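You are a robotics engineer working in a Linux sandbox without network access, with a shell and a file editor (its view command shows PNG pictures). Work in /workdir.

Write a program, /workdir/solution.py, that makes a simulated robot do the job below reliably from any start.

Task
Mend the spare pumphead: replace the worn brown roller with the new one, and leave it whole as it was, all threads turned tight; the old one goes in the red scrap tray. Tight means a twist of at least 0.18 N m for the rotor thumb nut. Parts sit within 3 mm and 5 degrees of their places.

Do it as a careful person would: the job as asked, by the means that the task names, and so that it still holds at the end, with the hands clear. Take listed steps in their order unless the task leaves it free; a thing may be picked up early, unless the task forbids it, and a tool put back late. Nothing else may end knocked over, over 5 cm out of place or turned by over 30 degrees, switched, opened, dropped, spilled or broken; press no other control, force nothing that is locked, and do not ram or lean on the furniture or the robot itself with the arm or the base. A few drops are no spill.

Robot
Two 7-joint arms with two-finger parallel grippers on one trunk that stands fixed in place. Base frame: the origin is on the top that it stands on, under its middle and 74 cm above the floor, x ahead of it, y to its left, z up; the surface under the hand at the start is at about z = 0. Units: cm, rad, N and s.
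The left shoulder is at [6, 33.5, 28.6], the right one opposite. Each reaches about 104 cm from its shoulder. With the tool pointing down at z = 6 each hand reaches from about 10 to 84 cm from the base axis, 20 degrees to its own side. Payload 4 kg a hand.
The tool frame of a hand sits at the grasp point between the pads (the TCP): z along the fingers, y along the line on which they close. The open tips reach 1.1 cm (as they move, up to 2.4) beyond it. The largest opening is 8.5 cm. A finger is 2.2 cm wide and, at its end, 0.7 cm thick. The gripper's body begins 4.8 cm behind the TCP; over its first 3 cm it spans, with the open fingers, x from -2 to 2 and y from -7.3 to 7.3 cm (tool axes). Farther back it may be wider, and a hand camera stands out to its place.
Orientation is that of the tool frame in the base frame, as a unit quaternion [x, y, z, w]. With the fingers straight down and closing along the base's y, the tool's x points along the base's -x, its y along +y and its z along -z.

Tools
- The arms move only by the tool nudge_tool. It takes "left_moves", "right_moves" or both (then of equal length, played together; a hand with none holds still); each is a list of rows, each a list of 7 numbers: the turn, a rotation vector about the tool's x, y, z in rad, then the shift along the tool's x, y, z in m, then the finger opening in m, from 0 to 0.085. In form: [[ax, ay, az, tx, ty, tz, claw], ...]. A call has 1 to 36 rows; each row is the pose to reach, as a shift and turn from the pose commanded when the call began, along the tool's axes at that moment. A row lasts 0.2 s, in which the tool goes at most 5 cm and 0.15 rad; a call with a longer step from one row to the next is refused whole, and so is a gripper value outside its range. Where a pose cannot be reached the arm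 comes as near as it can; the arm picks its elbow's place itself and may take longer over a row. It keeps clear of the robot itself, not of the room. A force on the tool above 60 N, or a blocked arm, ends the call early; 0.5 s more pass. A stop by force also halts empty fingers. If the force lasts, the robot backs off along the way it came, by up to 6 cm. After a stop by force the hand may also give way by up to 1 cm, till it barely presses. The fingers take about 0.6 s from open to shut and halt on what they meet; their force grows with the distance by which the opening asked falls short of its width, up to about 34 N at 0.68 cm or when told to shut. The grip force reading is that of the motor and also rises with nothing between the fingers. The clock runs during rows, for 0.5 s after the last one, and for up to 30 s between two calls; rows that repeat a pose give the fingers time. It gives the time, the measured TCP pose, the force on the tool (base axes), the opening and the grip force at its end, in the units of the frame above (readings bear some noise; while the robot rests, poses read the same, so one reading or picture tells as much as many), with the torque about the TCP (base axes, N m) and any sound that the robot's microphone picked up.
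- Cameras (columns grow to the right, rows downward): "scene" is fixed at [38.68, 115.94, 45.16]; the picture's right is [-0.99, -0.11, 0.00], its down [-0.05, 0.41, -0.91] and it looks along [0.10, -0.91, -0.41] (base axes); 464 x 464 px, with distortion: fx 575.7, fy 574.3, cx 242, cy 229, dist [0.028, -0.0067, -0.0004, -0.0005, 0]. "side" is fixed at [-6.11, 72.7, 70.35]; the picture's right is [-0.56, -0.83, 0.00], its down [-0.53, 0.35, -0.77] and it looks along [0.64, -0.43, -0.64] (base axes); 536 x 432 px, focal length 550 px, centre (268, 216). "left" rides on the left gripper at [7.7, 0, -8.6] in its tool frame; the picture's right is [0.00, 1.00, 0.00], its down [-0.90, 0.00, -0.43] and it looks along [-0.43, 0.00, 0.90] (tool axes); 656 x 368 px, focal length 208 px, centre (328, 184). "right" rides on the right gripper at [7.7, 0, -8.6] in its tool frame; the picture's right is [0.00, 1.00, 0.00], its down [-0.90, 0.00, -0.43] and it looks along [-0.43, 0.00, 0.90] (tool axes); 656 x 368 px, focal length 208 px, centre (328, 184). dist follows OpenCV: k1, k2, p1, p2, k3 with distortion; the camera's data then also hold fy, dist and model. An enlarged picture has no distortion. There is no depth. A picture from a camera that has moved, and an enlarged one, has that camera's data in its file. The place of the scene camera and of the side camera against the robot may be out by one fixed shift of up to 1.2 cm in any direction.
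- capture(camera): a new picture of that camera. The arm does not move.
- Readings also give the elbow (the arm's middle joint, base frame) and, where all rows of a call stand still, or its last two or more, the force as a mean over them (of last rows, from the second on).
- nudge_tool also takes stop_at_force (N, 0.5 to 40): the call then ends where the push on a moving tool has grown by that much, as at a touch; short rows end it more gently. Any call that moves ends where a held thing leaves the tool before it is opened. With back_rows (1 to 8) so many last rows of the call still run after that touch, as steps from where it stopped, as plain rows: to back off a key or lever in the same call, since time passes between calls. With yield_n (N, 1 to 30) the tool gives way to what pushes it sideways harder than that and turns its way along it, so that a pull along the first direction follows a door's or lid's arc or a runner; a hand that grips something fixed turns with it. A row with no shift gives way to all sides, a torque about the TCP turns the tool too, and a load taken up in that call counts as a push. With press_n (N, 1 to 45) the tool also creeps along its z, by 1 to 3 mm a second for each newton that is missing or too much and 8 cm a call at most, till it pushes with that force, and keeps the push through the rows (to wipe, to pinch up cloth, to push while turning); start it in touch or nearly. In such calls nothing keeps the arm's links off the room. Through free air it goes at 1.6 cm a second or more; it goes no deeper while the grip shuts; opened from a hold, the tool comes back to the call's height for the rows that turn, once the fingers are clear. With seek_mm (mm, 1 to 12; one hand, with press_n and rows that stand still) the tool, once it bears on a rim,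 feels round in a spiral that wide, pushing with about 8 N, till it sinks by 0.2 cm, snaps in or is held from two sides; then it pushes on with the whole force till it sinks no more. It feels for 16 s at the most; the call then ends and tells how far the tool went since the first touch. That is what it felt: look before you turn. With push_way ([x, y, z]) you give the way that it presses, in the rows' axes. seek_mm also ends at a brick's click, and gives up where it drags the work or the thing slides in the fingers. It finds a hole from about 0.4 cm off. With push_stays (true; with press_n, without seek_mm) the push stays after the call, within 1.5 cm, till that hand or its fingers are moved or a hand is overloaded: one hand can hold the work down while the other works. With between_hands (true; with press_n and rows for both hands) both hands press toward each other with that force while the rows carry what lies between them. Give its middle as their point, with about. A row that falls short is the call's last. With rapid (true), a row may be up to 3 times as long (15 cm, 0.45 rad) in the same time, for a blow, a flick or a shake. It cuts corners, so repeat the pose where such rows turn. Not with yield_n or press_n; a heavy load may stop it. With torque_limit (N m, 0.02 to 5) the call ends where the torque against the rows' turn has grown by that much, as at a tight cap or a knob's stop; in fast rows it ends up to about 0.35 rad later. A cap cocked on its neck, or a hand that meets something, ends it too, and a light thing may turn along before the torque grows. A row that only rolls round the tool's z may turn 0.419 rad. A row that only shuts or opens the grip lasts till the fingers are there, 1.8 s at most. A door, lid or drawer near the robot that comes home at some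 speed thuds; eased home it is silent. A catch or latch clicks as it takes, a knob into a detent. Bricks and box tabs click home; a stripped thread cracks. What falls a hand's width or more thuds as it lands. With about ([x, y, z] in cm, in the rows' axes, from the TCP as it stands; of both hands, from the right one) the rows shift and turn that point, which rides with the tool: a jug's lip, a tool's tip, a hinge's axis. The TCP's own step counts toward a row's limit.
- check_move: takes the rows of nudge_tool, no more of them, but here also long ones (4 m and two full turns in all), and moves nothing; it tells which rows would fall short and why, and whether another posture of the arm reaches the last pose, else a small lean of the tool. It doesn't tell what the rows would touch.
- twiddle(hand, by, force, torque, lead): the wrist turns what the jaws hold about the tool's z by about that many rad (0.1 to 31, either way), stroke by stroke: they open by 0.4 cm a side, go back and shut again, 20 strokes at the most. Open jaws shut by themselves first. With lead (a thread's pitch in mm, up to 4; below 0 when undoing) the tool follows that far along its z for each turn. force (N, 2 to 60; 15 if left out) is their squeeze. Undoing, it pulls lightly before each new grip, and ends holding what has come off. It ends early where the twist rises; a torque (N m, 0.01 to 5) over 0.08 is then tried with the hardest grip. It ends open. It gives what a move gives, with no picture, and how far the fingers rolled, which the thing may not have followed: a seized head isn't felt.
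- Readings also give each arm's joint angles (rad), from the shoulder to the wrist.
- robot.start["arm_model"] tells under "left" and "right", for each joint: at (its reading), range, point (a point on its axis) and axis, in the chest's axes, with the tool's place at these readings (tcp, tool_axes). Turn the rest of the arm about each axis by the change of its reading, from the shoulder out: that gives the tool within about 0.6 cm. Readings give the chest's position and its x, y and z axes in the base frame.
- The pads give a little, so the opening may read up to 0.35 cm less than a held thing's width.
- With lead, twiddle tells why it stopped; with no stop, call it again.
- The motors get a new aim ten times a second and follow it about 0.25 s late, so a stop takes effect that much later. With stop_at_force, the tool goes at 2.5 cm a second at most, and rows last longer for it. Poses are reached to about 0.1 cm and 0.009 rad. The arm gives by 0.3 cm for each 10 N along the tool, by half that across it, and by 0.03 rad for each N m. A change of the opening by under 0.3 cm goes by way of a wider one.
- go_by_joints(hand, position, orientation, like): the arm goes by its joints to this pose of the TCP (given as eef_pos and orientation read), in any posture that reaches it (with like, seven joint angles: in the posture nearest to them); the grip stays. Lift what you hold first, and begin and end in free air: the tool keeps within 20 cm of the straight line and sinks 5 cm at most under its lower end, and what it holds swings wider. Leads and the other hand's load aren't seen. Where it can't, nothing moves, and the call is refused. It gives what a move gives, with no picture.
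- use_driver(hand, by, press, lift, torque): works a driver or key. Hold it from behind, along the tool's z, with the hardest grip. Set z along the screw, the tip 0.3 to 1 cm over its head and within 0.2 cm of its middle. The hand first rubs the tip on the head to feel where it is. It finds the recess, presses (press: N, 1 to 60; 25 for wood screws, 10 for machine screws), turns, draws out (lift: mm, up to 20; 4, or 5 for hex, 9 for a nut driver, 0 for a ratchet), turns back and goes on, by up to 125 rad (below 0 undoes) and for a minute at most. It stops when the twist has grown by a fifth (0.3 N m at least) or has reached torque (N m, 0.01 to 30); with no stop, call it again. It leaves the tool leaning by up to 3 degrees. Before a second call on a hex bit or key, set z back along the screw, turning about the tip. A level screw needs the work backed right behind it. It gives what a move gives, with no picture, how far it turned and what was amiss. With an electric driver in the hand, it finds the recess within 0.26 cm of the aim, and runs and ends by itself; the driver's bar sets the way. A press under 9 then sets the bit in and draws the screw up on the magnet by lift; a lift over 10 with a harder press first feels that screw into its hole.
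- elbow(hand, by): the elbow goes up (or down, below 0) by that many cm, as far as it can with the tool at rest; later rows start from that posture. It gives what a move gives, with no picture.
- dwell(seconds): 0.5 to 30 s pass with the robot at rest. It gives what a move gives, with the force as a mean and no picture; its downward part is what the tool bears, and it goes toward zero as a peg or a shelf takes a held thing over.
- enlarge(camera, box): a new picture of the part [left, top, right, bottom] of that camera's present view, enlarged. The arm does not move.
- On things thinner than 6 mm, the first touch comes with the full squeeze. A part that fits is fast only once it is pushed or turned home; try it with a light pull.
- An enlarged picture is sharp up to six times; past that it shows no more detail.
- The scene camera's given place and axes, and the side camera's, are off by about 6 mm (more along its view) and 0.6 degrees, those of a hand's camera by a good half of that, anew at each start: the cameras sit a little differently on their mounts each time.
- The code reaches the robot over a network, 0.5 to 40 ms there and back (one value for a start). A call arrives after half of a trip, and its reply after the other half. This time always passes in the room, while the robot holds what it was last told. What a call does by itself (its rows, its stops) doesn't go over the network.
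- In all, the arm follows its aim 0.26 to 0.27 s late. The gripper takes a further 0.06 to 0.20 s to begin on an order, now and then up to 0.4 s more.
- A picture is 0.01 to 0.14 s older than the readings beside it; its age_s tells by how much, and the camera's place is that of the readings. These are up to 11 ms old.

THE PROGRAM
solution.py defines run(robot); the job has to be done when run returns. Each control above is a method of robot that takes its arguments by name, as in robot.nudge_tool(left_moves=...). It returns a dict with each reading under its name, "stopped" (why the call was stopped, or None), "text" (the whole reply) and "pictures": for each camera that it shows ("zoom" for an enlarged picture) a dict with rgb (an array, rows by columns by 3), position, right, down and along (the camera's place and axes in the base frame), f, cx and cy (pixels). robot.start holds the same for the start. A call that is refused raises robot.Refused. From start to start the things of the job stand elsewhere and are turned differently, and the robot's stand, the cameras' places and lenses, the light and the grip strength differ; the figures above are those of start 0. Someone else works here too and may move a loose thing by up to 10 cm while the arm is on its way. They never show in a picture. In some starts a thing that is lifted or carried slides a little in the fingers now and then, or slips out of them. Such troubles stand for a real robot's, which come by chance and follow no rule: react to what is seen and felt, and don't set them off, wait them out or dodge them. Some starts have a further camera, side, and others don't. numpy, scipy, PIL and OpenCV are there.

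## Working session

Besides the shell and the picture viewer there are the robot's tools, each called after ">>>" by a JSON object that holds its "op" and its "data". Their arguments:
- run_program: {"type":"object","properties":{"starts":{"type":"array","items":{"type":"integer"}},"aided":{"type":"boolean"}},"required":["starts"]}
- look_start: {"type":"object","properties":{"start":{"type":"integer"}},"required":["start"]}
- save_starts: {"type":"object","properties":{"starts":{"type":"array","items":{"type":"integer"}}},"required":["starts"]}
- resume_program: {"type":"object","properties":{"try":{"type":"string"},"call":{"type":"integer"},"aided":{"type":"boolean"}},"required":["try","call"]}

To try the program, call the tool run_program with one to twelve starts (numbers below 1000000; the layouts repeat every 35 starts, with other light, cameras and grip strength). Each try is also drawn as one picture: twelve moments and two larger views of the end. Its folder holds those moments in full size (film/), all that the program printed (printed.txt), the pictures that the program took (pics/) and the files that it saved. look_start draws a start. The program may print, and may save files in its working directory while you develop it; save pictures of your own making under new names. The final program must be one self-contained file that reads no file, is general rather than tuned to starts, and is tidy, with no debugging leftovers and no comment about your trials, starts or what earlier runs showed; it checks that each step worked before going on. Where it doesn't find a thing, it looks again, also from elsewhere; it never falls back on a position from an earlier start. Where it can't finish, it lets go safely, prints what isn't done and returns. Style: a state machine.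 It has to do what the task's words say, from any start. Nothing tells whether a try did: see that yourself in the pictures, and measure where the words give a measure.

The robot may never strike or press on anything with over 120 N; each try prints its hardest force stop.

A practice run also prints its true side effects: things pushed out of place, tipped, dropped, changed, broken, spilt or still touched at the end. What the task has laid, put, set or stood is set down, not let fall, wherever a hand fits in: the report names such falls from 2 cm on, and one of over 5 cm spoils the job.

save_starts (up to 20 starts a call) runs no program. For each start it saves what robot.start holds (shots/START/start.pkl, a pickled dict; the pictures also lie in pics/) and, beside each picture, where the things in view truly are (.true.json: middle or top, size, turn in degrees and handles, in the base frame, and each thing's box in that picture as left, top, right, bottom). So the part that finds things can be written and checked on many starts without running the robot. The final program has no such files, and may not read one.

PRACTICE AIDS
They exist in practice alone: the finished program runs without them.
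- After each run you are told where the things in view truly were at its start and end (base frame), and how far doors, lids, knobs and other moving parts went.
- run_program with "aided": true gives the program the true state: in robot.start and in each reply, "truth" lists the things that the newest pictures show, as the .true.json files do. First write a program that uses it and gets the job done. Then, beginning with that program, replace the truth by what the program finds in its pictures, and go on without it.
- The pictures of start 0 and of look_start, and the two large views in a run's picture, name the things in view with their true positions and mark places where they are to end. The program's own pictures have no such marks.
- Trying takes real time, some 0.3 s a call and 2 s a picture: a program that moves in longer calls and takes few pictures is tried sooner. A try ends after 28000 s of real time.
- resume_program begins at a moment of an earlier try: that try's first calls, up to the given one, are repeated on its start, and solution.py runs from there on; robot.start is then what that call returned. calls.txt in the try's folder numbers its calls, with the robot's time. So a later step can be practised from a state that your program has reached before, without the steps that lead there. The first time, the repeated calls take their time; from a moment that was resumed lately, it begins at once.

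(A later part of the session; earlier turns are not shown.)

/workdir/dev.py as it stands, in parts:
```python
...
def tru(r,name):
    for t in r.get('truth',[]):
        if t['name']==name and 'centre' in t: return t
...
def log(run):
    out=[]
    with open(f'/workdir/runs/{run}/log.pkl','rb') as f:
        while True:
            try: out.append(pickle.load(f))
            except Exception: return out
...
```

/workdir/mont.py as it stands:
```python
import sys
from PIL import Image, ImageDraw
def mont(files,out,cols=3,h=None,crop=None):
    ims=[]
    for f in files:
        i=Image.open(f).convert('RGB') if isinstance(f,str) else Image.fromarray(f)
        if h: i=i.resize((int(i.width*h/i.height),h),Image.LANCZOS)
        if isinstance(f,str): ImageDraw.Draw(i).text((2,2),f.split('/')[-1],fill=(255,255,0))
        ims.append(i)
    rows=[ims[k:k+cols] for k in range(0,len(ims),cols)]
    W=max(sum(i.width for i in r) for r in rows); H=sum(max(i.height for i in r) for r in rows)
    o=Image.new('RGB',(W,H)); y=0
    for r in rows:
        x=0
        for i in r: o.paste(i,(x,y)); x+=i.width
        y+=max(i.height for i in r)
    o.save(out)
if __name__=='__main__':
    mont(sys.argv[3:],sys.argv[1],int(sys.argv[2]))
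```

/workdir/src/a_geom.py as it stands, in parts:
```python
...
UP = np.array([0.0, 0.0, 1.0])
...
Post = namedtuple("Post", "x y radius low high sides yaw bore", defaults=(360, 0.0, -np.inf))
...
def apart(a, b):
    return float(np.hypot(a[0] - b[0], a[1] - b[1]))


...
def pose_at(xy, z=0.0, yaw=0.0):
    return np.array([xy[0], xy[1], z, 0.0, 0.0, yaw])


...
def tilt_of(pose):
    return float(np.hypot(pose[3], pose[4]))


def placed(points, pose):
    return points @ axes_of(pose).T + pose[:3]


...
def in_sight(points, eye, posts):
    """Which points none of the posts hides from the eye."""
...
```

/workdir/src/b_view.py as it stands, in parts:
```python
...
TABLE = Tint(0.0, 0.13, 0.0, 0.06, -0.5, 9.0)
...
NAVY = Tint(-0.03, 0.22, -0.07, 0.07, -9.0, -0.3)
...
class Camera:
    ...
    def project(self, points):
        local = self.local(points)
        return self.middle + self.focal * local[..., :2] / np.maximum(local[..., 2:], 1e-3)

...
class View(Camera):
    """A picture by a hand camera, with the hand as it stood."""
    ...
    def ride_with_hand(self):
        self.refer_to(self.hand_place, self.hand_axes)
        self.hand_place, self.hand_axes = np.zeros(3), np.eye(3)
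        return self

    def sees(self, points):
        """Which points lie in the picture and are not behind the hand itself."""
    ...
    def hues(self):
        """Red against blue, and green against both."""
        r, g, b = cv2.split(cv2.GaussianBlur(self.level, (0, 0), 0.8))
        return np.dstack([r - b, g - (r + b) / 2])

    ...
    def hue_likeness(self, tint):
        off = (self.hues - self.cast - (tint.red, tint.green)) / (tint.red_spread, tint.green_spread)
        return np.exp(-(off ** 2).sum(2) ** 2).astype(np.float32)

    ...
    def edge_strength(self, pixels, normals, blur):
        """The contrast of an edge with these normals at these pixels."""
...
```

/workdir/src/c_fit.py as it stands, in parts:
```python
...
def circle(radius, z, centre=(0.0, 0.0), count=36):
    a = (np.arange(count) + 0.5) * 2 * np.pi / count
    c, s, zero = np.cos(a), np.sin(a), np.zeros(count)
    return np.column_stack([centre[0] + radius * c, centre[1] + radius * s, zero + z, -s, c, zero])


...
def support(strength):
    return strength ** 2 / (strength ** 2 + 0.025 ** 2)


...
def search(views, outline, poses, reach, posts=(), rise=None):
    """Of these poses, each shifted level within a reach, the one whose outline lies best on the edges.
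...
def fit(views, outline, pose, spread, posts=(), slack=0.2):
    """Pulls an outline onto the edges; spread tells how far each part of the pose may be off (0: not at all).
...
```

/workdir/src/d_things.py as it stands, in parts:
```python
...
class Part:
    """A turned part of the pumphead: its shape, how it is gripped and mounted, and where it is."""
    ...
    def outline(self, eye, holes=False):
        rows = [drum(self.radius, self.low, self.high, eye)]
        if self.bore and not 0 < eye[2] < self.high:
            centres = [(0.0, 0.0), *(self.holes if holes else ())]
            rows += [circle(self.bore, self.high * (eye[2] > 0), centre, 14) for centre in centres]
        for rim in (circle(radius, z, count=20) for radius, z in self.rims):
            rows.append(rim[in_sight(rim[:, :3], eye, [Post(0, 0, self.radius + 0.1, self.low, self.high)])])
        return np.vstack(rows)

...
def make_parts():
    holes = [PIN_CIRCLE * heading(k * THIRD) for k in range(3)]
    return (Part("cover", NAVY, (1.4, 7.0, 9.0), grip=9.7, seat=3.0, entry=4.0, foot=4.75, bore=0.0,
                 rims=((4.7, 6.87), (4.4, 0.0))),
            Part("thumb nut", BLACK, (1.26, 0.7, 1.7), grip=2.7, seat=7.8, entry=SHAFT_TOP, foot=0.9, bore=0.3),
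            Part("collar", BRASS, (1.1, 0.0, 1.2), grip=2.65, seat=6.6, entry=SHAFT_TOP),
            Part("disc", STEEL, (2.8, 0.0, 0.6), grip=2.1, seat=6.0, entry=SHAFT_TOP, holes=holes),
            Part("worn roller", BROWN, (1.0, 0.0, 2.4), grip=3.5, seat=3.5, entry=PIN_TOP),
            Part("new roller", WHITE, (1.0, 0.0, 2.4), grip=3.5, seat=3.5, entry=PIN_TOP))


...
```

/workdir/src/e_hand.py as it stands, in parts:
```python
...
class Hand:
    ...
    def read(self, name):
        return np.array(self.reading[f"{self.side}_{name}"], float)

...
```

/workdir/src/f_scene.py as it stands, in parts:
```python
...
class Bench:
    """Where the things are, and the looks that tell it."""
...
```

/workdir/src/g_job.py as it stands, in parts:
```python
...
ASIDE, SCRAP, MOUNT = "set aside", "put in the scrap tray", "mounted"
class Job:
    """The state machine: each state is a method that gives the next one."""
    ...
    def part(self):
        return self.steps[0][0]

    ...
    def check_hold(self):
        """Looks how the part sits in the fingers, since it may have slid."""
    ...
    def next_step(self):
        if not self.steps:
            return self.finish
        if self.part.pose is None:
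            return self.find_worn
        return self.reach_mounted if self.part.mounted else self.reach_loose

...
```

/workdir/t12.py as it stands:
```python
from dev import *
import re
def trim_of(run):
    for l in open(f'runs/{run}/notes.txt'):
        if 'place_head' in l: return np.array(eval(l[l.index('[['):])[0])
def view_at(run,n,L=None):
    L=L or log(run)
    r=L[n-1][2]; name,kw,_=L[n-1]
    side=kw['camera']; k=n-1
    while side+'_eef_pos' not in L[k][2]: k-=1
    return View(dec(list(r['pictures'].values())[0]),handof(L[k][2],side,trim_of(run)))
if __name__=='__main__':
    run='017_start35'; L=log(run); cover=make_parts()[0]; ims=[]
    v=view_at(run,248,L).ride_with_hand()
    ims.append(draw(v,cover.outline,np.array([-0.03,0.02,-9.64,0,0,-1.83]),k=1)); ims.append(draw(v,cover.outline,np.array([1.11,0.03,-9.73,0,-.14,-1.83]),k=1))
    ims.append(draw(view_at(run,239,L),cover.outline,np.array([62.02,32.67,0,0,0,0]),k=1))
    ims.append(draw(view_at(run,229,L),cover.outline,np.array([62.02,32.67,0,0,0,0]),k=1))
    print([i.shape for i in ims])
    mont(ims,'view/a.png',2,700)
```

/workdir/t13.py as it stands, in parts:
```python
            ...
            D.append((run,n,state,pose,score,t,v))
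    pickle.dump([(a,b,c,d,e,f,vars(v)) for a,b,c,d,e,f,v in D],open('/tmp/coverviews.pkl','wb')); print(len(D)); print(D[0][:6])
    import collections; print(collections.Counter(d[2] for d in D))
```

```bash
cd /workdir; cat > t14.py <<'EOF'
from t12 import *
def load():
    out=[]
    for a,b,c,d,e,f,g in pickle.load(open('/tmp/coverviews.pkl','rb')):
        v=View.__new__(View); vars(v).update(g); v.level=v.level.astype(np.float32); out.append((a,b,c,d,e,f,v))
    return out
if __name__=='__main__':
    D=[d for d in load() if d[2] in('reach_loose','inspect','hunt') and d[5]['centre'][2]<4.7 and d[4]>0.55]
    print(len(D))
    # score maps over (radius, z) for near and far half circles, at true xy
    def smap(rs,zs):
        M=np.zeros((2,len(zs),len(rs)));N=np.zeros_like(M)+1e-9
        for run,n,state,pose,score,t,v in D[::2]:
            c=np.array([*t['centre'][:2],0.]); c[:2]=(c[:2]+pose[:2])/2
            eye=v.place-c
            for i,z in enumerate(zs):
                rows=np.stack([circle(r,z,count=48) for r in rs]); P=rows[...,:3]+c
                px=v.project(P); tg=v.project(P+0.01*rows[...,3:])-px; tg/=np.linalg.norm(tg,axis=-1,keepdims=True)
                s=support(v.edge_strength(px,tg[...,::-1]*(1,-1),1)); ok=v.sees(P)
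                near=(rows[...,:2]@eye[:2])>0
                for k,m in enumerate((near,~near)):
                    M[k,i]+=(s*ok*m).sum(1); N[k,i]+=(ok*m).sum(1)
        return M/N
    for name,rs,zs in(('knob top',np.arange(1.2,1.55,.025),np.arange(8.7,9.31,.05)),('knob foot',np.arange(1.2,1.55,.025),np.arange(6.7,7.31,.05)),('lid',np.arange(4.3,4.95,.05),np.arange(6.5,7.31,.1)),('foot',np.arange(4.3,4.95,.05),np.arange(-.3,.41,.1))):
        M=smap(rs,zs)
        for k in(0,1):
            print(name,['near','far'][k]); print('     ',' '.join(f'{r:4.2f}' for r in rs))
            for z,row in zip(zs,M[k]): print(f'{z:5.2f}',' '.join(f'{x:4.2f}' for x in row))
EOF
python t14.py
```

```text
118
knob top near
      1.20 1.22 1.25 1.27 1.30 1.32 1.35 1.37 1.40 1.42 1.45 1.47 1.50 1.52 1.55
 8.70 0.57 0.48 0.42 0.41 0.42 0.43 0.44 0.46 0.48 0.49 0.50 0.49 0.45 0.40 0.35
 8.75 0.63 0.53 0.45 0.43 0.44 0.44 0.44 0.46 0.47 0.48 0.49 0.48 0.44 0.39 0.34
 8.80 0.71 0.59 0.50 0.46 0.47 0.47 0.46 0.46 0.47 0.48 0.47 0.46 0.43 0.37 0.32
 8.85 0.77 0.67 0.55 0.49 0.48 0.49 0.48 0.46 0.46 0.47 0.46 0.44 0.41 0.36 0.31
 8.90 0.80 0.74 0.62 0.54 0.51 0.51 0.50 0.49 0.47 0.46 0.45 0.43 0.39 0.35 0.30
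 8.95 0.83 0.78 0.70 0.60 0.54 0.53 0.52 0.51 0.49 0.46 0.44 0.41 0.37 0.33 0.29
 9.00 0.85 0.81 0.75 0.67 0.59 0.56 0.54 0.53 0.51 0.48 0.44 0.40 0.36 0.32 0.28
 9.05 0.85 0.83 0.79 0.73 0.67 0.61 0.57 0.55 0.53 0.49 0.44 0.39 0.35 0.30 0.27
 9.10 0.85 0.84 0.81 0.78 0.72 0.67 0.61 0.57 0.55 0.51 0.46 0.40 0.34 0.29 0.25
 9.15 0.85 0.84 0.82 0.81 0.77 0.72 0.67 0.60 0.57 0.53 0.47 0.40 0.34 0.28 0.25
 9.20 0.84 0.84 0.82 0.82 0.81 0.77 0.72 0.67 0.59 0.54 0.48 0.41 0.34 0.28 0.24
 9.25 0.81 0.84 0.83 0.82 0.82 0.81 0.77 0.71 0.64 0.56 0.49 0.42 0.35 0.29 0.24
 9.30 0.76 0.80 0.83 0.83 0.82 0.83 0.80 0.75 0.68 0.60 0.51 0.43 0.36 0.29 0.24
knob top far
      1.20 1.22 1.25 1.27 1.30 1.32 1.35 1.37 1.40 1.42 1.45 1.47 1.50 1.52 1.55
 8.70 0.30 0.36 0.41 0.48 0.57 0.67 0.76 0.85 0.91 0.95 0.95 0.93 0.86 0.75 0.59
 8.75 0.34 0.40 0.47 0.56 0.65 0.76 0.85 0.91 0.96 0.97 0.95 0.90 0.79 0.64 0.47
 8.80 0.40 0.47 0.55 0.65 0.74 0.85 0.92 0.96 0.97 0.97 0.93 0.83 0.68 0.50 0.32
 8.85 0.47 0.56 0.64 0.74 0.84 0.92 0.96 0.98 0.98 0.95 0.87 0.72 0.53 0.34 0.19
 8.90 0.57 0.64 0.74 0.82 0.92 0.95 0.98 0.98 0.96 0.89 0.76 0.56 0.36 0.20 0.10
 8.95 0.65 0.73 0.81 0.90 0.94 0.98 0.98 0.96 0.91 0.78 0.58 0.38 0.22 0.12 0.05
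 9.00 0.73 0.80 0.88 0.94 0.96 0.98 0.96 0.91 0.79 0.60 0.40 0.24 0.13 0.06 0.03
 9.05 0.80 0.87 0.92 0.95 0.97 0.96 0.90 0.79 0.61 0.42 0.27 0.15 0.08 0.04 0.02
 9.10 0.85 0.91 0.94 0.96 0.95 0.90 0.78 0.62 0.44 0.29 0.18 0.10 0.05 0.03 0.02
 9.15 0.89 0.93 0.95 0.94 0.88 0.76 0.62 0.46 0.32 0.20 0.12 0.07 0.04 0.03 0.02
 9.20 0.91 0.93 0.92 0.86 0.75 0.61 0.47 0.34 0.22 0.14 0.09 0.05 0.03 0.02 0.02
 9.25 0.91 0.90 0.84 0.73 0.60 0.48 0.35 0.25 0.16 0.11 0.07 0.04 0.03 0.02 0.02
 9.30 0.87 0.81 0.71 0.59 0.48 0.37 0.27 0.19 0.13 0.08 0.05 0.03 0.03 0.02 0.02
knob foot near
      1.20 1.22 1.25 1.27 1.30 1.32 1.35 1.37 1.40 1.42 1.45 1.47 1.50 1.52 1.55
 6.70 0.95 0.97 0.98 0.98 0.96 0.93 0.86 0.76 0.64 0.50 0.37 0.25 0.16 0.09 0.04
 6.75 0.95 0.97 0.98 0.98 0.98 0.96 0.91 0.83 0.72 0.58 0.43 0.29 0.18 0.10 0.05
 6.80 0.94 0.96 0.98 0.99 0.99 0.98 0.95 0.89 0.80 0.66 0.50 0.34 0.21 0.11 0.05
 6.85 0.92 0.96 0.98 0.99 0.99 0.99 0.97 0.93 0.86 0.75 0.59 0.41 0.25 0.13 0.06
 6.90 0.90 0.95 0.97 0.99 0.99 0.99 0.98 0.96 0.91 0.82 0.68 0.50 0.30 0.15 0.06
 6.95 0.84 0.92 0.96 0.98 0.99 0.99 0.99 0.98 0.95 0.88 0.76 0.59 0.38 0.19 0.08
 7.00 0.80 0.88 0.95 0.98 0.99 0.99 1.00 0.99 0.97 0.92 0.83 0.69 0.47 0.26 0.10
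 7.05 0.75 0.83 0.91 0.97 0.99 0.99 1.00 1.00 0.99 0.95 0.87 0.76 0.58 0.35 0.15
 7.10 0.71 0.79 0.86 0.93 0.98 0.99 1.00 1.00 0.99 0.97 0.91 0.81 0.66 0.45 0.22
 7.15 0.67 0.75 0.82 0.88 0.95 0.99 0.99 1.00 0.99 0.98 0.94 0.85 0.72 0.55 0.32
 7.20 0.63 0.71 0.78 0.85 0.91 0.96 0.99 1.00 1.00 0.99 0.96 0.89 0.77 0.62 0.42
 7.25 0.60 0.67 0.74 0.81 0.87 0.92 0.97 0.99 0.99 0.99 0.96 0.91 0.81 0.67 0.50
 7.30 0.57 0.63 0.70 0.78 0.84 0.88 0.94 0.98 0.99 0.99 0.97 0.92 0.84 0.71 0.56
knob foot far
      1.20 1.22 1.25 1.27 1.30 1.32 1.35 1.37 1.40 1.42 1.45 1.47 1.50 1.52 1.55
 6.70 0.05 0.06 0.07 0.09 0.10 0.12 0.14 0.16 0.18 0.19 0.20 0.20 0.20 0.18 0.17
 6.75 0.05 0.06 0.07 0.09 0.10 0.12 0.14 0.16 0.18 0.19 0.20 0.20 0.20 0.19 0.17
 6.80 0.05 0.06 0.07 0.09 0.10 0.12 0.14 0.16 0.18 0.19 0.20 0.20 0.20 0.19 0.17
 6.85 0.05 0.06 0.07 0.09 0.10 0.12 0.14 0.16 0.17 0.19 0.20 0.20 0.20 0.19 0.17
 6.90 0.04 0.06 0.07 0.09 0.11 0.12 0.14 0.16 0.17 0.18 0.20 0.20 0.20 0.19 0.17
 6.95 0.04 0.05 0.07 0.08 0.10 0.12 0.14 0.16 0.17 0.19 0.20 0.21 0.20 0.19 0.18
 7.00 0.04 0.05 0.07 0.08 0.10 0.12 0.14 0.16 0.17 0.19 0.20 0.21 0.21 0.19 0.18
 7.05 0.04 0.05 0.07 0.08 0.10 0.12 0.14 0.16 0.17 0.19 0.20 0.21 0.21 0.20 0.18
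 7.10 0.04 0.05 0.07 0.09 0.11 0.12 0.14 0.16 0.17 0.19 0.21 0.21 0.21 0.20 0.19
 7.15 0.04 0.05 0.07 0.09 0.10 0.12 0.14 0.15 0.17 0.19 0.21 0.22 0.21 0.21 0.19
 7.20 0.04 0.05 0.07 0.08 0.10 0.12 0.14 0.15 0.17 0.19 0.21 0.22 0.22 0.21 0.20
 7.25 0.04 0.05 0.07 0.08 0.10 0.12 0.14 0.15 0.17 0.19 0.21 0.22 0.22 0.22 0.21
 7.30 0.04 0.05 0.06 0.08 0.10 0.12 0.14 0.16 0.18 0.20 0.21 0.23 0.23 0.23 0.22
lid near
      4.30 4.35 4.40 4.45 4.50 4.55 4.60 4.65 4.70 4.75 4.80 4.85 4.90 4.95
 6.50 0.16 0.28 0.34 0.29 0.26 0.34 0.45 0.53 0.55 0.45 0.31 0.17 0.08 0.05
 6.60 0.14 0.28 0.36 0.31 0.25 0.29 0.42 0.56 0.61 0.48 0.29 0.14 0.07 0.05
 6.70 0.13 0.27 0.37 0.33 0.24 0.25 0.38 0.58 0.65 0.52 0.27 0.11 0.06 0.05
 6.80 0.13 0.27 0.37 0.35 0.24 0.21 0.35 0.58 0.68 0.54 0.25 0.09 0.05 0.05
 6.90 0.14 0.27 0.36 0.35 0.25 0.19 0.33 0.58 0.69 0.54 0.25 0.08 0.05 0.05
 7.00 0.15 0.27 0.35 0.35 0.25 0.19 0.32 0.57 0.67 0.52 0.26 0.09 0.05 0.04
 7.10 0.16 0.27 0.33 0.34 0.26 0.21 0.32 0.55 0.63 0.49 0.28 0.11 0.05 0.04
 7.20 0.17 0.26 0.32 0.32 0.27 0.24 0.33 0.51 0.57 0.46 0.29 0.13 0.05 0.04
 7.30 0.18 0.26 0.30 0.30 0.27 0.28 0.34 0.45 0.49 0.44 0.31 0.17 0.06 0.04
lid far
      4.30 4.35 4.40 4.45 4.50 4.55 4.60 4.65 4.70 4.75 4.80 4.85 4.90 4.95
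 6.50 0.02 0.05 0.14 0.29 0.41 0.46 0.45 0.40 0.37 0.43 0.54 0.61 0.56 0.43
 6.60 0.04 0.14 0.31 0.45 0.50 0.47 0.39 0.32 0.41 0.56 0.64 0.60 0.43 0.25
 6.70 0.15 0.32 0.48 0.53 0.47 0.36 0.30 0.39 0.57 0.67 0.61 0.42 0.22 0.10
 6.80 0.34 0.50 0.55 0.46 0.34 0.30 0.39 0.58 0.67 0.60 0.41 0.20 0.08 0.03
 6.90 0.51 0.55 0.45 0.32 0.32 0.41 0.57 0.65 0.57 0.39 0.18 0.07 0.03 0.02
 7.00 0.53 0.44 0.33 0.35 0.44 0.54 0.60 0.52 0.37 0.18 0.07 0.03 0.02 0.02
 7.10 0.43 0.36 0.39 0.46 0.51 0.53 0.47 0.34 0.19 0.08 0.03 0.02 0.02 0.03
 7.20 0.41 0.43 0.46 0.47 0.46 0.41 0.32 0.21 0.10 0.04 0.03 0.03 0.03 0.03
 7.30 0.46 0.44 0.43 0.40 0.35 0.29 0.22 0.12 0.06 0.03 0.03 0.03 0.04 0.04
foot near
      4.30 4.35 4.40 4.45 4.50 4.55 4.60 4.65 4.70 4.75 4.80 4.85 4.90 4.95
-0.30 0.17 0.26 0.32 0.32 0.32 0.39 0.48 0.54 0.53 0.45 0.30 0.16 0.10 0.07
-0.20 0.17 0.26 0.33 0.32 0.31 0.36 0.46 0.53 0.54 0.47 0.32 0.17 0.10 0.07
-0.10 0.18 0.26 0.33 0.33 0.30 0.33 0.44 0.52 0.54 0.48 0.34 0.19 0.10 0.07
 0.00 0.19 0.27 0.33 0.33 0.29 0.31 0.41 0.51 0.54 0.49 0.36 0.21 0.11 0.07
 0.10 0.20 0.27 0.32 0.32 0.28 0.30 0.40 0.49 0.53 0.49 0.38 0.23 0.11 0.07
 0.20 0.21 0.27 0.32 0.31 0.28 0.29 0.38 0.48 0.52 0.49 0.40 0.25 0.12 0.08
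 0.30 0.22 0.27 0.30 0.29 0.27 0.28 0.37 0.46 0.51 0.49 0.41 0.28 0.14 0.08
 0.40 0.23 0.27 0.29 0.27 0.26 0.28 0.35 0.44 0.49 0.49 0.43 0.30 0.15 0.08
foot far
      4.30 4.35 4.40 4.45 4.50 4.55 4.60 4.65 4.70 4.75 4.80 4.85 4.90 4.95
-0.30 0.05 0.08 0.14 0.20 0.22 0.19 0.13 0.08 0.07 0.08 0.08 0.06 0.04 0.03
-0.20 0.06 0.11 0.18 0.22 0.21 0.15 0.09 0.07 0.08 0.08 0.06 0.05 0.04 0.03
-0.10 0.09 0.16 0.22 0.22 0.18 0.11 0.08 0.08 0.08 0.07 0.05 0.04 0.03 0.03
 0.00 0.13 0.20 0.23 0.19 0.13 0.08 0.08 0.08 0.07 0.05 0.04 0.03 0.03 0.03
 0.10 0.18 0.22 0.20 0.15 0.10 0.08 0.08 0.08 0.06 0.04 0.03 0.03 0.03 0.03
 0.20 0.21 0.21 0.16 0.11 0.09 0.08 0.08 0.06 0.05 0.04 0.03 0.03 0.03 0.03
 0.30 0.21 0.18 0.13 0.10 0.08 0.08 0.07 0.05 0.04 0.03 0.03 0.03 0.03 0.03
 0.40 0.18 0.14 0.11 0.09 0.08 0.07 0.05 0.04 0.03 0.03 0.03 0.03 0.03 0.03
```

```bash
cd /workdir; cat > t15.py <<'EOF'
from t12 import *
import os
NAMES = {'cover': 'clear rotor cover', 'thumb nut': 'rotor thumb nut', 'collar': 'brass collar', 'disc': 'rotor disc', 'worn roller': 'worn brown roller', 'new roller': 'new roller'}
H={'cover':4.55,'thumb nut':.85,'collar':.6,'disc':.3,'new roller':1.2}
D=[]
for run in sorted(os.listdir('runs')):
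    if run[:3] not in sys.argv[1:]: continue
    L=log(run); part=None; js=[]
    for l in open(f'runs/{run}/notes.txt'):
        m=re.match(r'\s*(\d+)\s+\S+\s+judge (.*) \[(.*)\] (\S+)',l)
        if m: part=m[2]; js.append((np.array(m[3].split(),float),float(m[4])))
        m=re.match(r'\s*(\d+)\s+\S+\s+hold \[(.*)\] w',l)
        if m:
            n=int(m[1]); hold=np.array(m[2].split(),float); t=tru(L[n-1][2],NAMES[part]); v=view_at(run,n,L)
            if t is None: print(run,n,part,'no truth'); continue
            true=(np.array(t['centre'])-v.hand_place)@v.hand_axes; est=placed(H[part]*UP,hold)
            g=[p for p in make_parts() if p.name==part][0].grip
            odd=np.abs(true-est).max()>.17 or t['tilt']>1 or tilt_of(hold)>.03 or abs(true[0])>.2 or abs(true[2]-H[part]+g)>.2
            if odd: print(run[4:],n,part,'true',np.round(true+[0,0,g-H[part]],2),'tilt',t['tilt'],'est',np.round(est+[0,0,g-H[part]],2),'tilt',round(np.degrees(hold[4]),1),'scores',js[-2][1],js[-1][1])
            v.level=v.level.astype(np.float16); D.append((run,n,part,hold,js[-2][0],t,vars(v)))
pickle.dump(D,open('/tmp/holdviews.pkl','wb')); print(len(D))
EOF
python t15.py 015 016 017
```

```text
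start11 377 collar true [-0.12  0.01  0.08] tilt 180 est [-0.07 -0.03  0.04] tilt 0.0 scores 0.99 0.99
start11 524 thumb nut true [-0.15  0.   -0.05] tilt 3 est [-0.25 -0.02  0.14] tilt 0.6 scores 0.76 0.96
start14 316 new roller true [-0.01 -0.11 -0.09] tilt 179 est [-0.07  0.01 -0.1 ] tilt 0.0 scores 0.99 0.99
start14 379 collar true [ 0.25 -0.    0.02] tilt 178 est [ 0.24  0.02 -0.14] tilt -2.3 scores 0.92 1.0
start14 463 thumb nut true [-0.24 -0.01  0.02] tilt 1 est [-0.14  0.01  0.01] tilt -0.0 scores 0.83 0.87
start25 218 thumb nut true [0.04 0.05 0.06] tilt 2 est [-0.07 -0.02  0.11] tilt -1.1 scores 0.8 0.92
start26 141 new roller true [-0.07 -0.12 -0.07] tilt 1 est [-0.01  0.07 -0.04] tilt -0.0 scores 0.95 0.95
start26 186 collar true [-0.13 -0.09  0.03] tilt 0 est [-0.1   0.09  0.03] tilt -0.0 scores 0.99 0.99
start26 240 cover true [ 0.2  -0.05 -0.14] tilt 0 est [ 0.11  0.02 -0.14] tilt 0.0 scores 0.78 0.76
start28 167 disc true [-0.28  0.08  0.07] tilt 0 est [-0.19 -0.06  0.07] tilt -0.0 scores 0.95 0.95
start28 190 collar true [0.02 0.13 0.18] tilt 0 est [ 0.09 -0.08  0.16] tilt 0.0 scores 1.0 1.0
start28 247 cover true [-0.13 -0.17  0.22] tilt 0 est [ 0.   -0.07  0.21] tilt -0.6 scores 0.77 0.77
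start29 181 collar true [-0.2   0.02  0.11] tilt 0 est [-0.06 -0.03  0.08] tilt -0.6 scores 0.98 0.98
start29 231 cover true [ 0.2  -0.05 -0.11] tilt 0 est [ 0.22  0.03 -0.11] tilt 0.0 scores 0.73 0.69
start30 137 new roller true [-0.44 -0.05  0.15] tilt 0 est [-0.15 -0.03 -0.01] tilt -0.0 scores 0.93 0.96
start30 161 disc true [-0.24 -0.09  0.13] tilt 0 est [-0.03  0.   -0.09] tilt -0.0 scores 0.97 0.97
start30 195 collar true [-0.15  0.1   0.19] tilt 0 est [ 0.05 -0.05 -0.02] tilt 0.0 scores 1.0 0.98
start30 217 thumb nut true [0.05 0.14 0.27] tilt 0 est [-0.01 -0.04  0.16] tilt -0.6 scores 0.89 1.0
start30 249 cover true [-0.43 -0.13  0.11] tilt 0 est [-0.13 -0.06 -0.07] tilt 0.6 scores 0.71 0.72
start32 205 thumb nut true [ 0.07 -0.15  0.17] tilt 2 est [-0.02  0.    0.22] tilt -0.6 scores 0.85 0.96
start33 149 new roller true [-0.12 -0.1   0.05] tilt 0 est [0.11 0.03 0.03] tilt -0.0 scores 0.95 0.96
start33 193 collar true [-0.04 -0.18  0.09] tilt 1 est [0.11 0.01 0.02] tilt -0.0 scores 1.0 1.0
start33 246 cover true [-0.06 -0.12  0.03] tilt 0 est [0.03 0.07 0.06] tilt 0.0 scores 0.76 0.73
start34 156 new roller true [-0.22 -0.14 -0.01] tilt 0 est [-0.22  0.04  0.04] tilt 0.0 scores 0.96 0.96
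start34 201 collar true [-0.03 -0.11  0.12] tilt 0 est [0.   0.07 0.05] tilt 0.0 scores 0.99 0.99
start6 260 cover true [ 0.06 -0.02  0.05] tilt 0 est [ 0.55 -0.01 -0.01] tilt -8.0 scores 0.56 0.67
start6 287 cover true [-0.01  0.09 -0.01] tilt 0 est [ 0.45  0.03 -0.15] tilt -6.9 scores 0.51 0.61
start9 140 new roller true [-0.   -0.12  0.08] tilt 0 est [0.06 0.06 0.03] tilt -0.6 scores 0.93 0.93
start9 187 collar true [ 0.24 -0.03 -0.02] tilt 0 est [ 0.13  0.06 -0.05] tilt 0.0 scores 0.99 0.99
start9 217 thumb nut true [-0.18  0.08  0.34] tilt 0 est [-0.04  0.04  0.4 ] tilt -1.1 scores 0.73 0.98
start35 248 cover true [-0.13  0.02  0.05] tilt 0 est [ 0.48  0.03 -0.07] tilt -8.0 scores 0.51 0.64
start35 274 cover true [-0.05  0.01 -0.  ] tilt 0 est [ 0.49  0.03 -0.08] tilt -8.0 scores 0.53 0.64
start35 294 cover true [0.01 0.   0.03] tilt 0 est [ 0.53  0.03 -0.12] tilt -8.0 scores 0.56 0.68
start35 319 cover true [-0.1   0.02  0.  ] tilt 0 est [ 0.39  0.04 -0.15] tilt -6.9 scores 0.55 0.65
start37 237 thumb nut true [-0.15  0.07 -0.05] tilt 2 est [-0.12 -0.06 -0.1 ] tilt -0.0 scores 0.89 0.91
start38 180 collar true [-0.04 -0.13 -0.02] tilt 0 est [ 0.01  0.07 -0.06] tilt -0.0 scores 1.0 1.0
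start40 142 new roller true [-0.19 -0.16  0.06] tilt 0 est [-0.06  0.04  0.05] tilt -0.0 scores 0.94 0.96
start40 164 disc true [-0.25 -0.05 -0.15] tilt 0 est [-0.04  0.09 -0.13] tilt -0.0 scores 0.94 0.93
start40 189 collar true [-0.3  -0.12  0.  ] tilt 0 est [-0.05  0.08 -0.06] tilt 0.6 scores 0.99 0.97
start40 212 thumb nut true [-0.24 -0.03  0.13] tilt 1 est [-0.05  0.06  0.07] tilt 0.0 scores 0.97 0.96
start40 245 cover true [ 0.17 -0.   -0.63] tilt 0 est [ 0.6   0.07 -0.57] tilt -8.6 scores 0.41 0.65
start40 265 cover true [0.24 0.05 0.12] tilt 0 est [0.17 0.06 0.07] tilt 0.0 scores 0.75 0.66
start42 147 new roller true [ 0.47  0.09 -0.02] tilt 0 est [ 0.28  0.   -0.04] tilt -0.0 scores 0.92 0.95
start42 170 disc true [0.37 0.11 0.07] tilt 0 est [ 0.14 -0.02 -0.01] tilt -0.0 scores 0.85 0.88
start42 203 collar true [0.26 0.05 0.16] tilt 0 est [ 0.08 -0.07  0.13] tilt -0.0 scores 0.94 0.99
start42 226 thumb nut true [0.31 0.   0.16] tilt 0 est [-0.04 -0.02  0.13] tilt -0.0 scores 0.92 0.96
start42 264 cover true [-0.08  0.01 -0.03] tilt 0 est [ 0.46 -0.03 -0.28] tilt -7.4 scores 0.51 0.66
start42 285 cover true [-0.09  0.    0.11] tilt 0 est [ 0.41 -0.04 -0.18] tilt -6.3 scores 0.47 0.62
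start42 310 cover true [-0.21  0.03 -0.07] tilt 0 est [-0.06 -0.03 -0.09] tilt -0.0 scores 0.54 0.51
start43 193 collar true [ 0.24  0.05 -0.06] tilt 0 est [ 0.07  0.07 -0.05] tilt 0.0 scores 0.98 0.99
start43 246 cover true [-0.23  0.09  0.09] tilt 0 est [-0.18  0.03  0.05] tilt 0.0 scores 0.77 0.77
start46 204 thumb nut true [-0.18  0.07  0.04] tilt 1 est [-0.2   0.03  0.23] tilt -1.7 scores 0.72 0.87
start47 134 new roller true [ 0.12 -0.16  0.02] tilt 1 est [0.1  0.09 0.01] tilt 0.0 scores 0.9 0.98
start47 155 disc true [ 0.05 -0.14  0.01] tilt 1 est [-0.03  0.08  0.02] tilt -0.6 scores 0.98 0.97
start47 176 collar true [ 0.15 -0.16  0.  ] tilt 0 est [0.1  0.07 0.02] tilt 0.0 scores 1.0 1.0
start48 139 new roller true [-0.27 -0.06  0.05] tilt 0 est [-0.06  0.02  0.08] tilt 0.0 scores 0.99 0.99
start48 162 disc true [-0.24 -0.14 -0.18] tilt 0 est [-0.06  0.02 -0.12] tilt 0.0 scores 0.95 0.92
start48 184 collar true [-0.23 -0.07  0.01] tilt 0 est [-0.04  0.04  0.02] tilt -0.0 scores 0.97 0.98
start48 205 thumb nut true [-0.2   0.03  0.25] tilt 1 est [-0.06  0.03  0.25] tilt -1.1 scores 0.78 0.87
start48 237 cover true [ 0.27 -0.11 -0.09] tilt 1 est [ 0.31  0.03 -0.12] tilt 0.0 scores 0.82 0.82
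start58 163 new roller true [ 0.24 -0.06  0.05] tilt 0 est [ 0.1  -0.01  0.03] tilt -0.0 scores 0.93 0.96
139
```

```bash
cd /workdir; python - <<'EOF'
import re
p='src/d_things.py'; s=open(p).read()
s=s.replace('''        for rim in (circle(radius, z, count=20) for radius, z in self.rims):
            rows.append(rim[in_sight(rim[:, :3], eye, [Post(0, 0, self.radius + 0.1, self.low, self.high)])])
''','''        for rim in (circle(self.foot - 0.05, z, count=20) for z in self.rims):
            body = [Post(0, 0, self.radius + 0.1, self.low, self.high), Post(0, 0, self.foot - 0.1, 0.1, self.low - 0.4)]
            rows.append(rim[in_sight(rim[:, :3], eye, body)])
''')
s=s.replace('''(Part("cover", NAVY, (1.4, 7.0, 9.0), grip=9.7, seat=3.0, entry=4.0, foot=4.75, bore=0.0,
                 rims=((4.7, 6.87), (4.4, 0.0))),''','''(Part("cover", NAVY, (1.4, 7.1, 8.93), grip=9.7, seat=3.0, entry=4.0, foot=4.75, bore=0.0, rims=(0.0, 6.82)),''')
open(p,'w').write(s)
EOF
cat > t16.py <<'EOF'
from t14 import *
b=Bench([]); cover=b.cover
import collections
S=collections.defaultdict(list)
for run,n,state,pose,score,t,v in load():
    if state in('reach_loose','inspect','hunt') and t['centre'][2]<4.7:
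        c=pose_at(t['centre'])+[.3,-.2,0,0,0,0]; v.cast=np.array([-.25,.03])
        hue=v.hues[v.hue_likeness(TABLE)>.3]; v.cast=np.median(hue,0) if len(hue) else v.cast
        p,sh=fit([v],cover.outline,search([v],cover.outline,[c],1.5),[1,1,.03,0,0,0])
        S[state].append((score,sh,apart(p,t['centre'])))
for k,a in S.items(): print(k,len(a)); print(np.percentile(a,[0,5,25,50,75,100],axis=0).T)
EOF
python t16.py
cat > t17.py <<'EOF'
from t12 import *
H={'cover':4.55,'thumb nut':.85,'collar':.6,'disc':.3,'new roller':1.2}
for run,n,name,hold,first,t,g in pickle.load(open('/tmp/holdviews.pkl','rb')):
    if name!=sys.argv[1]: continue
    v=View.__new__(View); vars(v).update(g); v.level=v.level.astype(np.float32); true=(np.array(t['centre'])-v.hand_place)@v.hand_axes; v.ride_with_hand()
    job=Job.__new__(Job); job.bench=b=Bench([]); part=[p for p in b.parts if p.name==name][0]; job.steps=[(part,MOUNT)]
    job.hold=np.array([0,0,first[2],0,0,first[5]]); R=[]
    b.share_of=lambda *a:1.0
    j=b.judge; b.judge=lambda *a:R.append(j(*a)) or R[-1]
    v.ride_with_hand=lambda:v
    job.hand=types.SimpleNamespace(look_at=lambda *a:v,place=np.zeros(3),axes=np.eye(3)); job.check_hold()
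    o=[0,0,part.grip-H[name]]
    print(run[4:],n,'true',np.round(true+o,2),t['tilt'],*[f'| {np.round(placed(H[name]*UP,p)+o,2)} {np.degrees(p[4]):.1f} {s:.2f}' for p,s in R],'->',np.round(placed(H[name]*UP,job.hold)+o,2),round(np.degrees(job.hold[4]),1))
EOF
python t17.py cover
```

```text
inspect 33
[[0.49  0.588 0.67  0.8   0.84  0.88 ]
 [0.808 0.876 0.899 0.909 0.923 0.945]
 [0.017 0.027 0.057 0.1   0.12  0.211]]
reach_loose 71
[[0.56  0.575 0.655 0.81  0.83  0.87 ]
 [0.808 0.847 0.899 0.919 0.935 0.955]
 [0.005 0.028 0.062 0.095 0.125 0.192]]
hunt 15
[[0.77  0.777 0.81  0.81  0.82  0.84 ]
 [0.879 0.883 0.898 0.914 0.926 0.946]
 [0.018 0.027 0.048 0.068 0.121 0.143]]
start14 494 true [0.16 0.04 0.06] 0 | [0.03 0.01 0.05] 0.0 0.90 | [0.02 0.01 0.11] -0.0 0.91 -> [0.03 0.01 0.05] 0.0
start25 248 true [ 0.02 -0.06 -0.04] 0 | [-0.02  0.01 -0.01] -0.0 0.86 | [-0.02  0.01  0.1 ] 0.1 0.75 -> [-0.02  0.01 -0.01] -0.0
start26 240 true [ 0.2  -0.05 -0.14] 0 | [ 0.07 -0.01 -0.14] 0.0 0.76 | [ 0.1  -0.01 -0.13] 0.5 0.80 -> [ 0.07 -0.01 -0.14] 0.0
start27 270 true [-0.17 -0.04  0.06] 0 | [-0.08  0.02  0.1 ] -0.0 0.86 | [-0.08  0.02  0.12] -0.3 0.86 -> [-0.08  0.02  0.1 ] -0.0
start28 247 true [-0.13 -0.17  0.22] 0 | [-0.03 -0.04  0.21] -0.1 0.88 | [-0.04 -0.04  0.23] -0.5 0.83 -> [-0.03 -0.04  0.21] -0.1
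start29 231 true [ 0.2  -0.05 -0.11] 0 | [ 0.18  0.01 -0.11] 0.1 0.84 | [ 0.17  0.01 -0.02] 0.4 0.82 -> [ 0.18  0.01 -0.11] 0.1
start30 249 true [-0.43 -0.13  0.11] 0 | [-0.03  0.02 -0.07] -0.0 0.48 | [-0.36 -0.02  0.24] 0.1 0.81 -> [-0.36 -0.02  0.24] 0.1
start31 229 true [ 0.13 -0.17 -0.03] 0 | [ 0.08 -0.05 -0.05] -0.1 0.75 | [ 0.05 -0.06  0.07] -0.5 0.85 -> [ 0.05 -0.06  0.07] -0.5
start32 233 true [-0.02  0.08 -0.03] 1 | [-0.02  0.01 -0.06] 0.1 0.76 | [-0.04  0.01 -0.  ] 0.2 0.81 -> [-0.02  0.01 -0.06] 0.1
start33 246 true [-0.06 -0.12  0.03] 0 | [-0.05  0.05  0.07] 0.1 0.75 | [-0.08  0.05  0.15] -0.0 0.83 -> [-0.08  0.05  0.15] -0.0
start34 256 true [ 0.13 -0.06 -0.1 ] 0 | [ 0.06 -0.05 -0.05] 0.1 0.82 | [ 0.04 -0.05 -0.02] 0.1 0.82 -> [ 0.06 -0.05 -0.05] 0.1
start6 260 true [ 0.06 -0.02  0.05] 0 | [ 0.04 -0.03  0.05] 0.1 0.84 | [ 0.02 -0.03  0.09] 0.2 0.83 -> [ 0.04 -0.03  0.05] 0.1
start6 287 true [-0.01  0.09 -0.01] 0 | [-0.03  0.02 -0.04] 0.0 0.82 | [-0.03  0.02 -0.02] 0.0 0.82 -> [-0.03  0.02 -0.04] 0.0
start6 314 true [-0.03  0.09  0.07] 0 | [-0.02  0.02  0.07] -0.1 0.82 | [-0.02  0.02  0.06] -0.1 0.83 -> [-0.02  0.02  0.07] -0.1
start9 247 true [ 0.15 -0.04 -0.  ] 0 | [ 0.02  0.01 -0.01] -0.1 0.73 | [0.01 0.01 0.04] -0.4 0.80 -> [ 0.02  0.01 -0.01] -0.1
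start35 248 true [-0.13  0.02  0.05] 0 | [-0.06  0.05  0.06] 0.0 0.83 | [0.38 0.04 0.19] -9.0 0.70 -> [-0.06  0.05  0.06] 0.0
start35 274 true [-0.05  0.01 -0.  ] 0 | [-0.05  0.04  0.02] -0.0 0.81 | [0.38 0.03 0.11] -8.3 0.71 -> [-0.05  0.04  0.02] -0.0
start35 294 true [0.01 0.   0.03] 0 | [-0.02  0.06  0.02] 0.1 0.82 | [-0.02  0.06  0.  ] 0.3 0.82 -> [-0.02  0.06  0.02] 0.1
start35 319 true [-0.1   0.02  0.  ] 0 | [-0.11  0.04 -0.03] 0.0 0.79 | [0.37 0.05 0.14] -10.1 0.66 -> [-0.11  0.04 -0.03] 0.0
start35 339 true [-0.12  0.03 -0.09] 0 | [-0.09  0.02 -0.09] 0.0 0.80 | [-0.09  0.02 -0.09] 0.0 0.78 -> [-0.09  0.02 -0.09] 0.0
start36 268 true [ 0.08 -0.01  0.02] 0 | [ 0.09 -0.01  0.  ] -0.0 0.77 | [ 0.09 -0.    0.08] -0.0 0.86 -> [ 0.09 -0.    0.08] -0.0
start37 266 true [ 0.01  0.02 -0.01] 0 | [-0.03 -0.08  0.03] 0.1 0.85 | [-0.06 -0.09  0.09] 0.1 0.77 -> [-0.03 -0.08  0.03] 0.1
start38 229 true [ 0.01  0.16 -0.04] 0 | [-0.02 -0.01 -0.07] -0.0 0.77 | [-0.03 -0.01 -0.03] -0.2 0.75 -> [-0.02 -0.01 -0.07] -0.0
start40 245 true [ 0.17 -0.   -0.63] 0 | [-0.2  -0.06 -0.21] 0.0 0.49 | [ 0.07  0.01 -0.56] 0.0 0.86 -> [ 0.07  0.01 -0.56] 0.0
start40 265 true [0.24 0.05 0.12] 0 | [0.14 0.02 0.07] 0.0 0.89 | [0.13 0.02 0.1 ] 0.0 0.90 -> [0.14 0.02 0.07] 0.0
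start42 264 true [-0.08  0.01 -0.03] 0 | [-0.04  0.   -0.06] -0.2 0.78 | [ 0.   -0.   -0.14] -0.1 0.82 -> [-0.04  0.   -0.06] -0.2
start42 285 true [-0.09  0.    0.11] 0 | [-0.07 -0.02  0.06] -0.1 0.70 | [-0.02 -0.02 -0.  ] -0.4 0.70 -> [-0.07 -0.02  0.06] -0.1
start42 310 true [-0.21  0.03 -0.07] 0 | [-0.08 -0.   -0.1 ] -0.1 0.78 | [-0.05 -0.   -0.14] -0.3 0.80 -> [-0.08 -0.   -0.1 ] -0.1
start43 246 true [-0.23  0.09  0.09] 0 | [-0.15  0.01  0.06] 0.1 0.80 | [-0.19  0.02  0.15] -0.1 0.87 -> [-0.15  0.01  0.06] 0.1
start45 251 true [-0.08  0.09 -0.03] 0 | [-0.1  -0.02  0.02] -0.0 0.90 | [-0.1  -0.02  0.02] -0.1 0.90 -> [-0.1  -0.02  0.02] -0.0
start46 233 true [ 0.14 -0.05  0.02] 1 | [ 0.06 -0.01  0.  ] -0.1 0.69 | [ 0.01 -0.    0.14] -0.5 0.87 -> [ 0.01 -0.    0.14] -0.5
start47 229 true [0.01 0.09 0.02] 0 | [-0.11 -0.04 -0.03] -0.1 0.83 | [-0.12 -0.04  0.02] -0.4 0.80 -> [-0.11 -0.04 -0.03] -0.1
start48 237 true [ 0.27 -0.11 -0.09] 1 | [ 0.23 -0.   -0.11] 0.1 0.75 | [ 0.21 -0.01 -0.02] 0.2 0.87 -> [ 0.21 -0.01 -0.02] 0.2
start58 265 true [ 0.15  0.07 -0.03] 0 | [ 0.09  0.01 -0.05] -0.1 0.85 | [0.06 0.02 0.02] -0.5 0.83 -> [ 0.09  0.01 -0.05] -0.1
```

```bash
cd /workdir; cat > t18.py <<'EOF'
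from dev import *
import os,re
for run in sorted(os.listdir('runs')):
    if run[:3] not in sys.argv[1:]: continue
    L=log(run); last={}; hands={}; states={}
    for l in open(f'runs/{run}/notes.txt'):
        w=l.split()
        if len(w)>3 and w[2]=='==': states[int(w[0])]=' '.join(w[3:5])
    touched={}
    for i,(n,k,r) in enumerate(L):
        for s in('left','right'):
            if s+'_eef_pos' in r: hands[s]=np.array(r[s+'_eef_pos']); now=r['time']
        for name,p in last.items():
            if min(np.linalg.norm(p[0]-h) for h in hands.values())<(6.5 if 'cover' in name else 3.3): touched[name]=i
        for t in r.get('truth') or []:
            if 'centre' not in t: continue
            p=np.array(t['centre']); name=t['name']
            if 'white' in name: continue
            if name in last and np.linalg.norm(p-last[name][0])>0.8 and i-touched.get(name,-99)>8 and abs(p[2]-last[name][0][2])<.6:
                st=states[max(k for k in states if k<=i+1)]
                print(run[4:],last[name][1],i,now,name,last[name][0],'->',p,st)
            last[name]=(p,i)
EOF
python t18.py 016 017; grep -B3 -A8 'hunt collar' runs/017_start42/notes.txt | cut -c1-150
```

```text
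start25 191 192 433.5 rotor thumb nut [37.5 26.9  0.9] -> [41.4 24.7  0.9] reach_loose thumb
start25 192 193 433.5 rotor thumb nut [41.4 24.7  0.9] -> [42.2 24.2  0.9] reach_loose thumb
start25 193 194 434.4 rotor thumb nut [42.2 24.2  0.9] -> [45.  22.7  0.9] reach_loose thumb
start6 131 132 346.0 new roller [25.  22.   1.2] -> [27.6 17.3  1.2] reach_loose new
start9 98 99 294.1 rotor thumb nut [ 48.5 -36.7   0.9] -> [ 52.4 -37.1   0.9] recover disc
start37 214 215 472.3 rotor thumb nut [53.5 32.6  0.9] -> [49.9 28.2  0.9] reach_loose thumb
start37 215 216 473.1 rotor thumb nut [49.9 28.2  0.9] -> [47.5 25.3  0.9] reach_loose thumb
start42 180 181 408.4 brass collar [ 62.5 -35.2   0.6] -> [ 65.3 -40.3   0.6] reach_loose collar
start43 125 126 344.9 new roller [45.2 -8.9  1.2] -> [ 47.8 -15.    1.2] reach_loose new
start43 126 127 345.6 new roller [ 47.8 -15.    1.2] -> [ 48.6 -16.6   1.2] reach_loose new
 179  404.1    choose right [ 62.44 -34.97   2.65   4.21   0.  ] polar [56.48  1.1 ] of 416
 181  406.4    judge collar [ 62.47 -34.94   0.     0.     0.    -0.5 ] 0.94
 184  409.1    judge collar [ 63.04 -36.14   0.     0.     0.    -0.5 ] 0.02
 184  409.1 == hunt collar right
 188  411.0    judge collar [ 65.21 -40.08   0.     0.     0.    -0.5 ] 0.94
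 188  411.0    judge collar [ 64.98 -40.54   1.07  -1.47   0.41  -0.5 ] 0.44
 188  411.0 == found collar right [ 65.21 -40.08   0.6 ] tilt 0.00 true [65.3, -40.3, 0.6] tilt 0
 188  411.0 == reach_loose collar right
 189  411.0    choose right [ 65.21 -40.08   2.65   4.21   0.  ] polar [59.63  1.19] of 424
 191  413.2    judge collar [ 65.3  -40.14   0.     0.     0.    -0.5 ] 0.94
 195  416.7    judge collar [ 65.3  -40.1   -0.01   0.     0.    -0.5 ] 0.94
 198  421.0 == lift collar right
```

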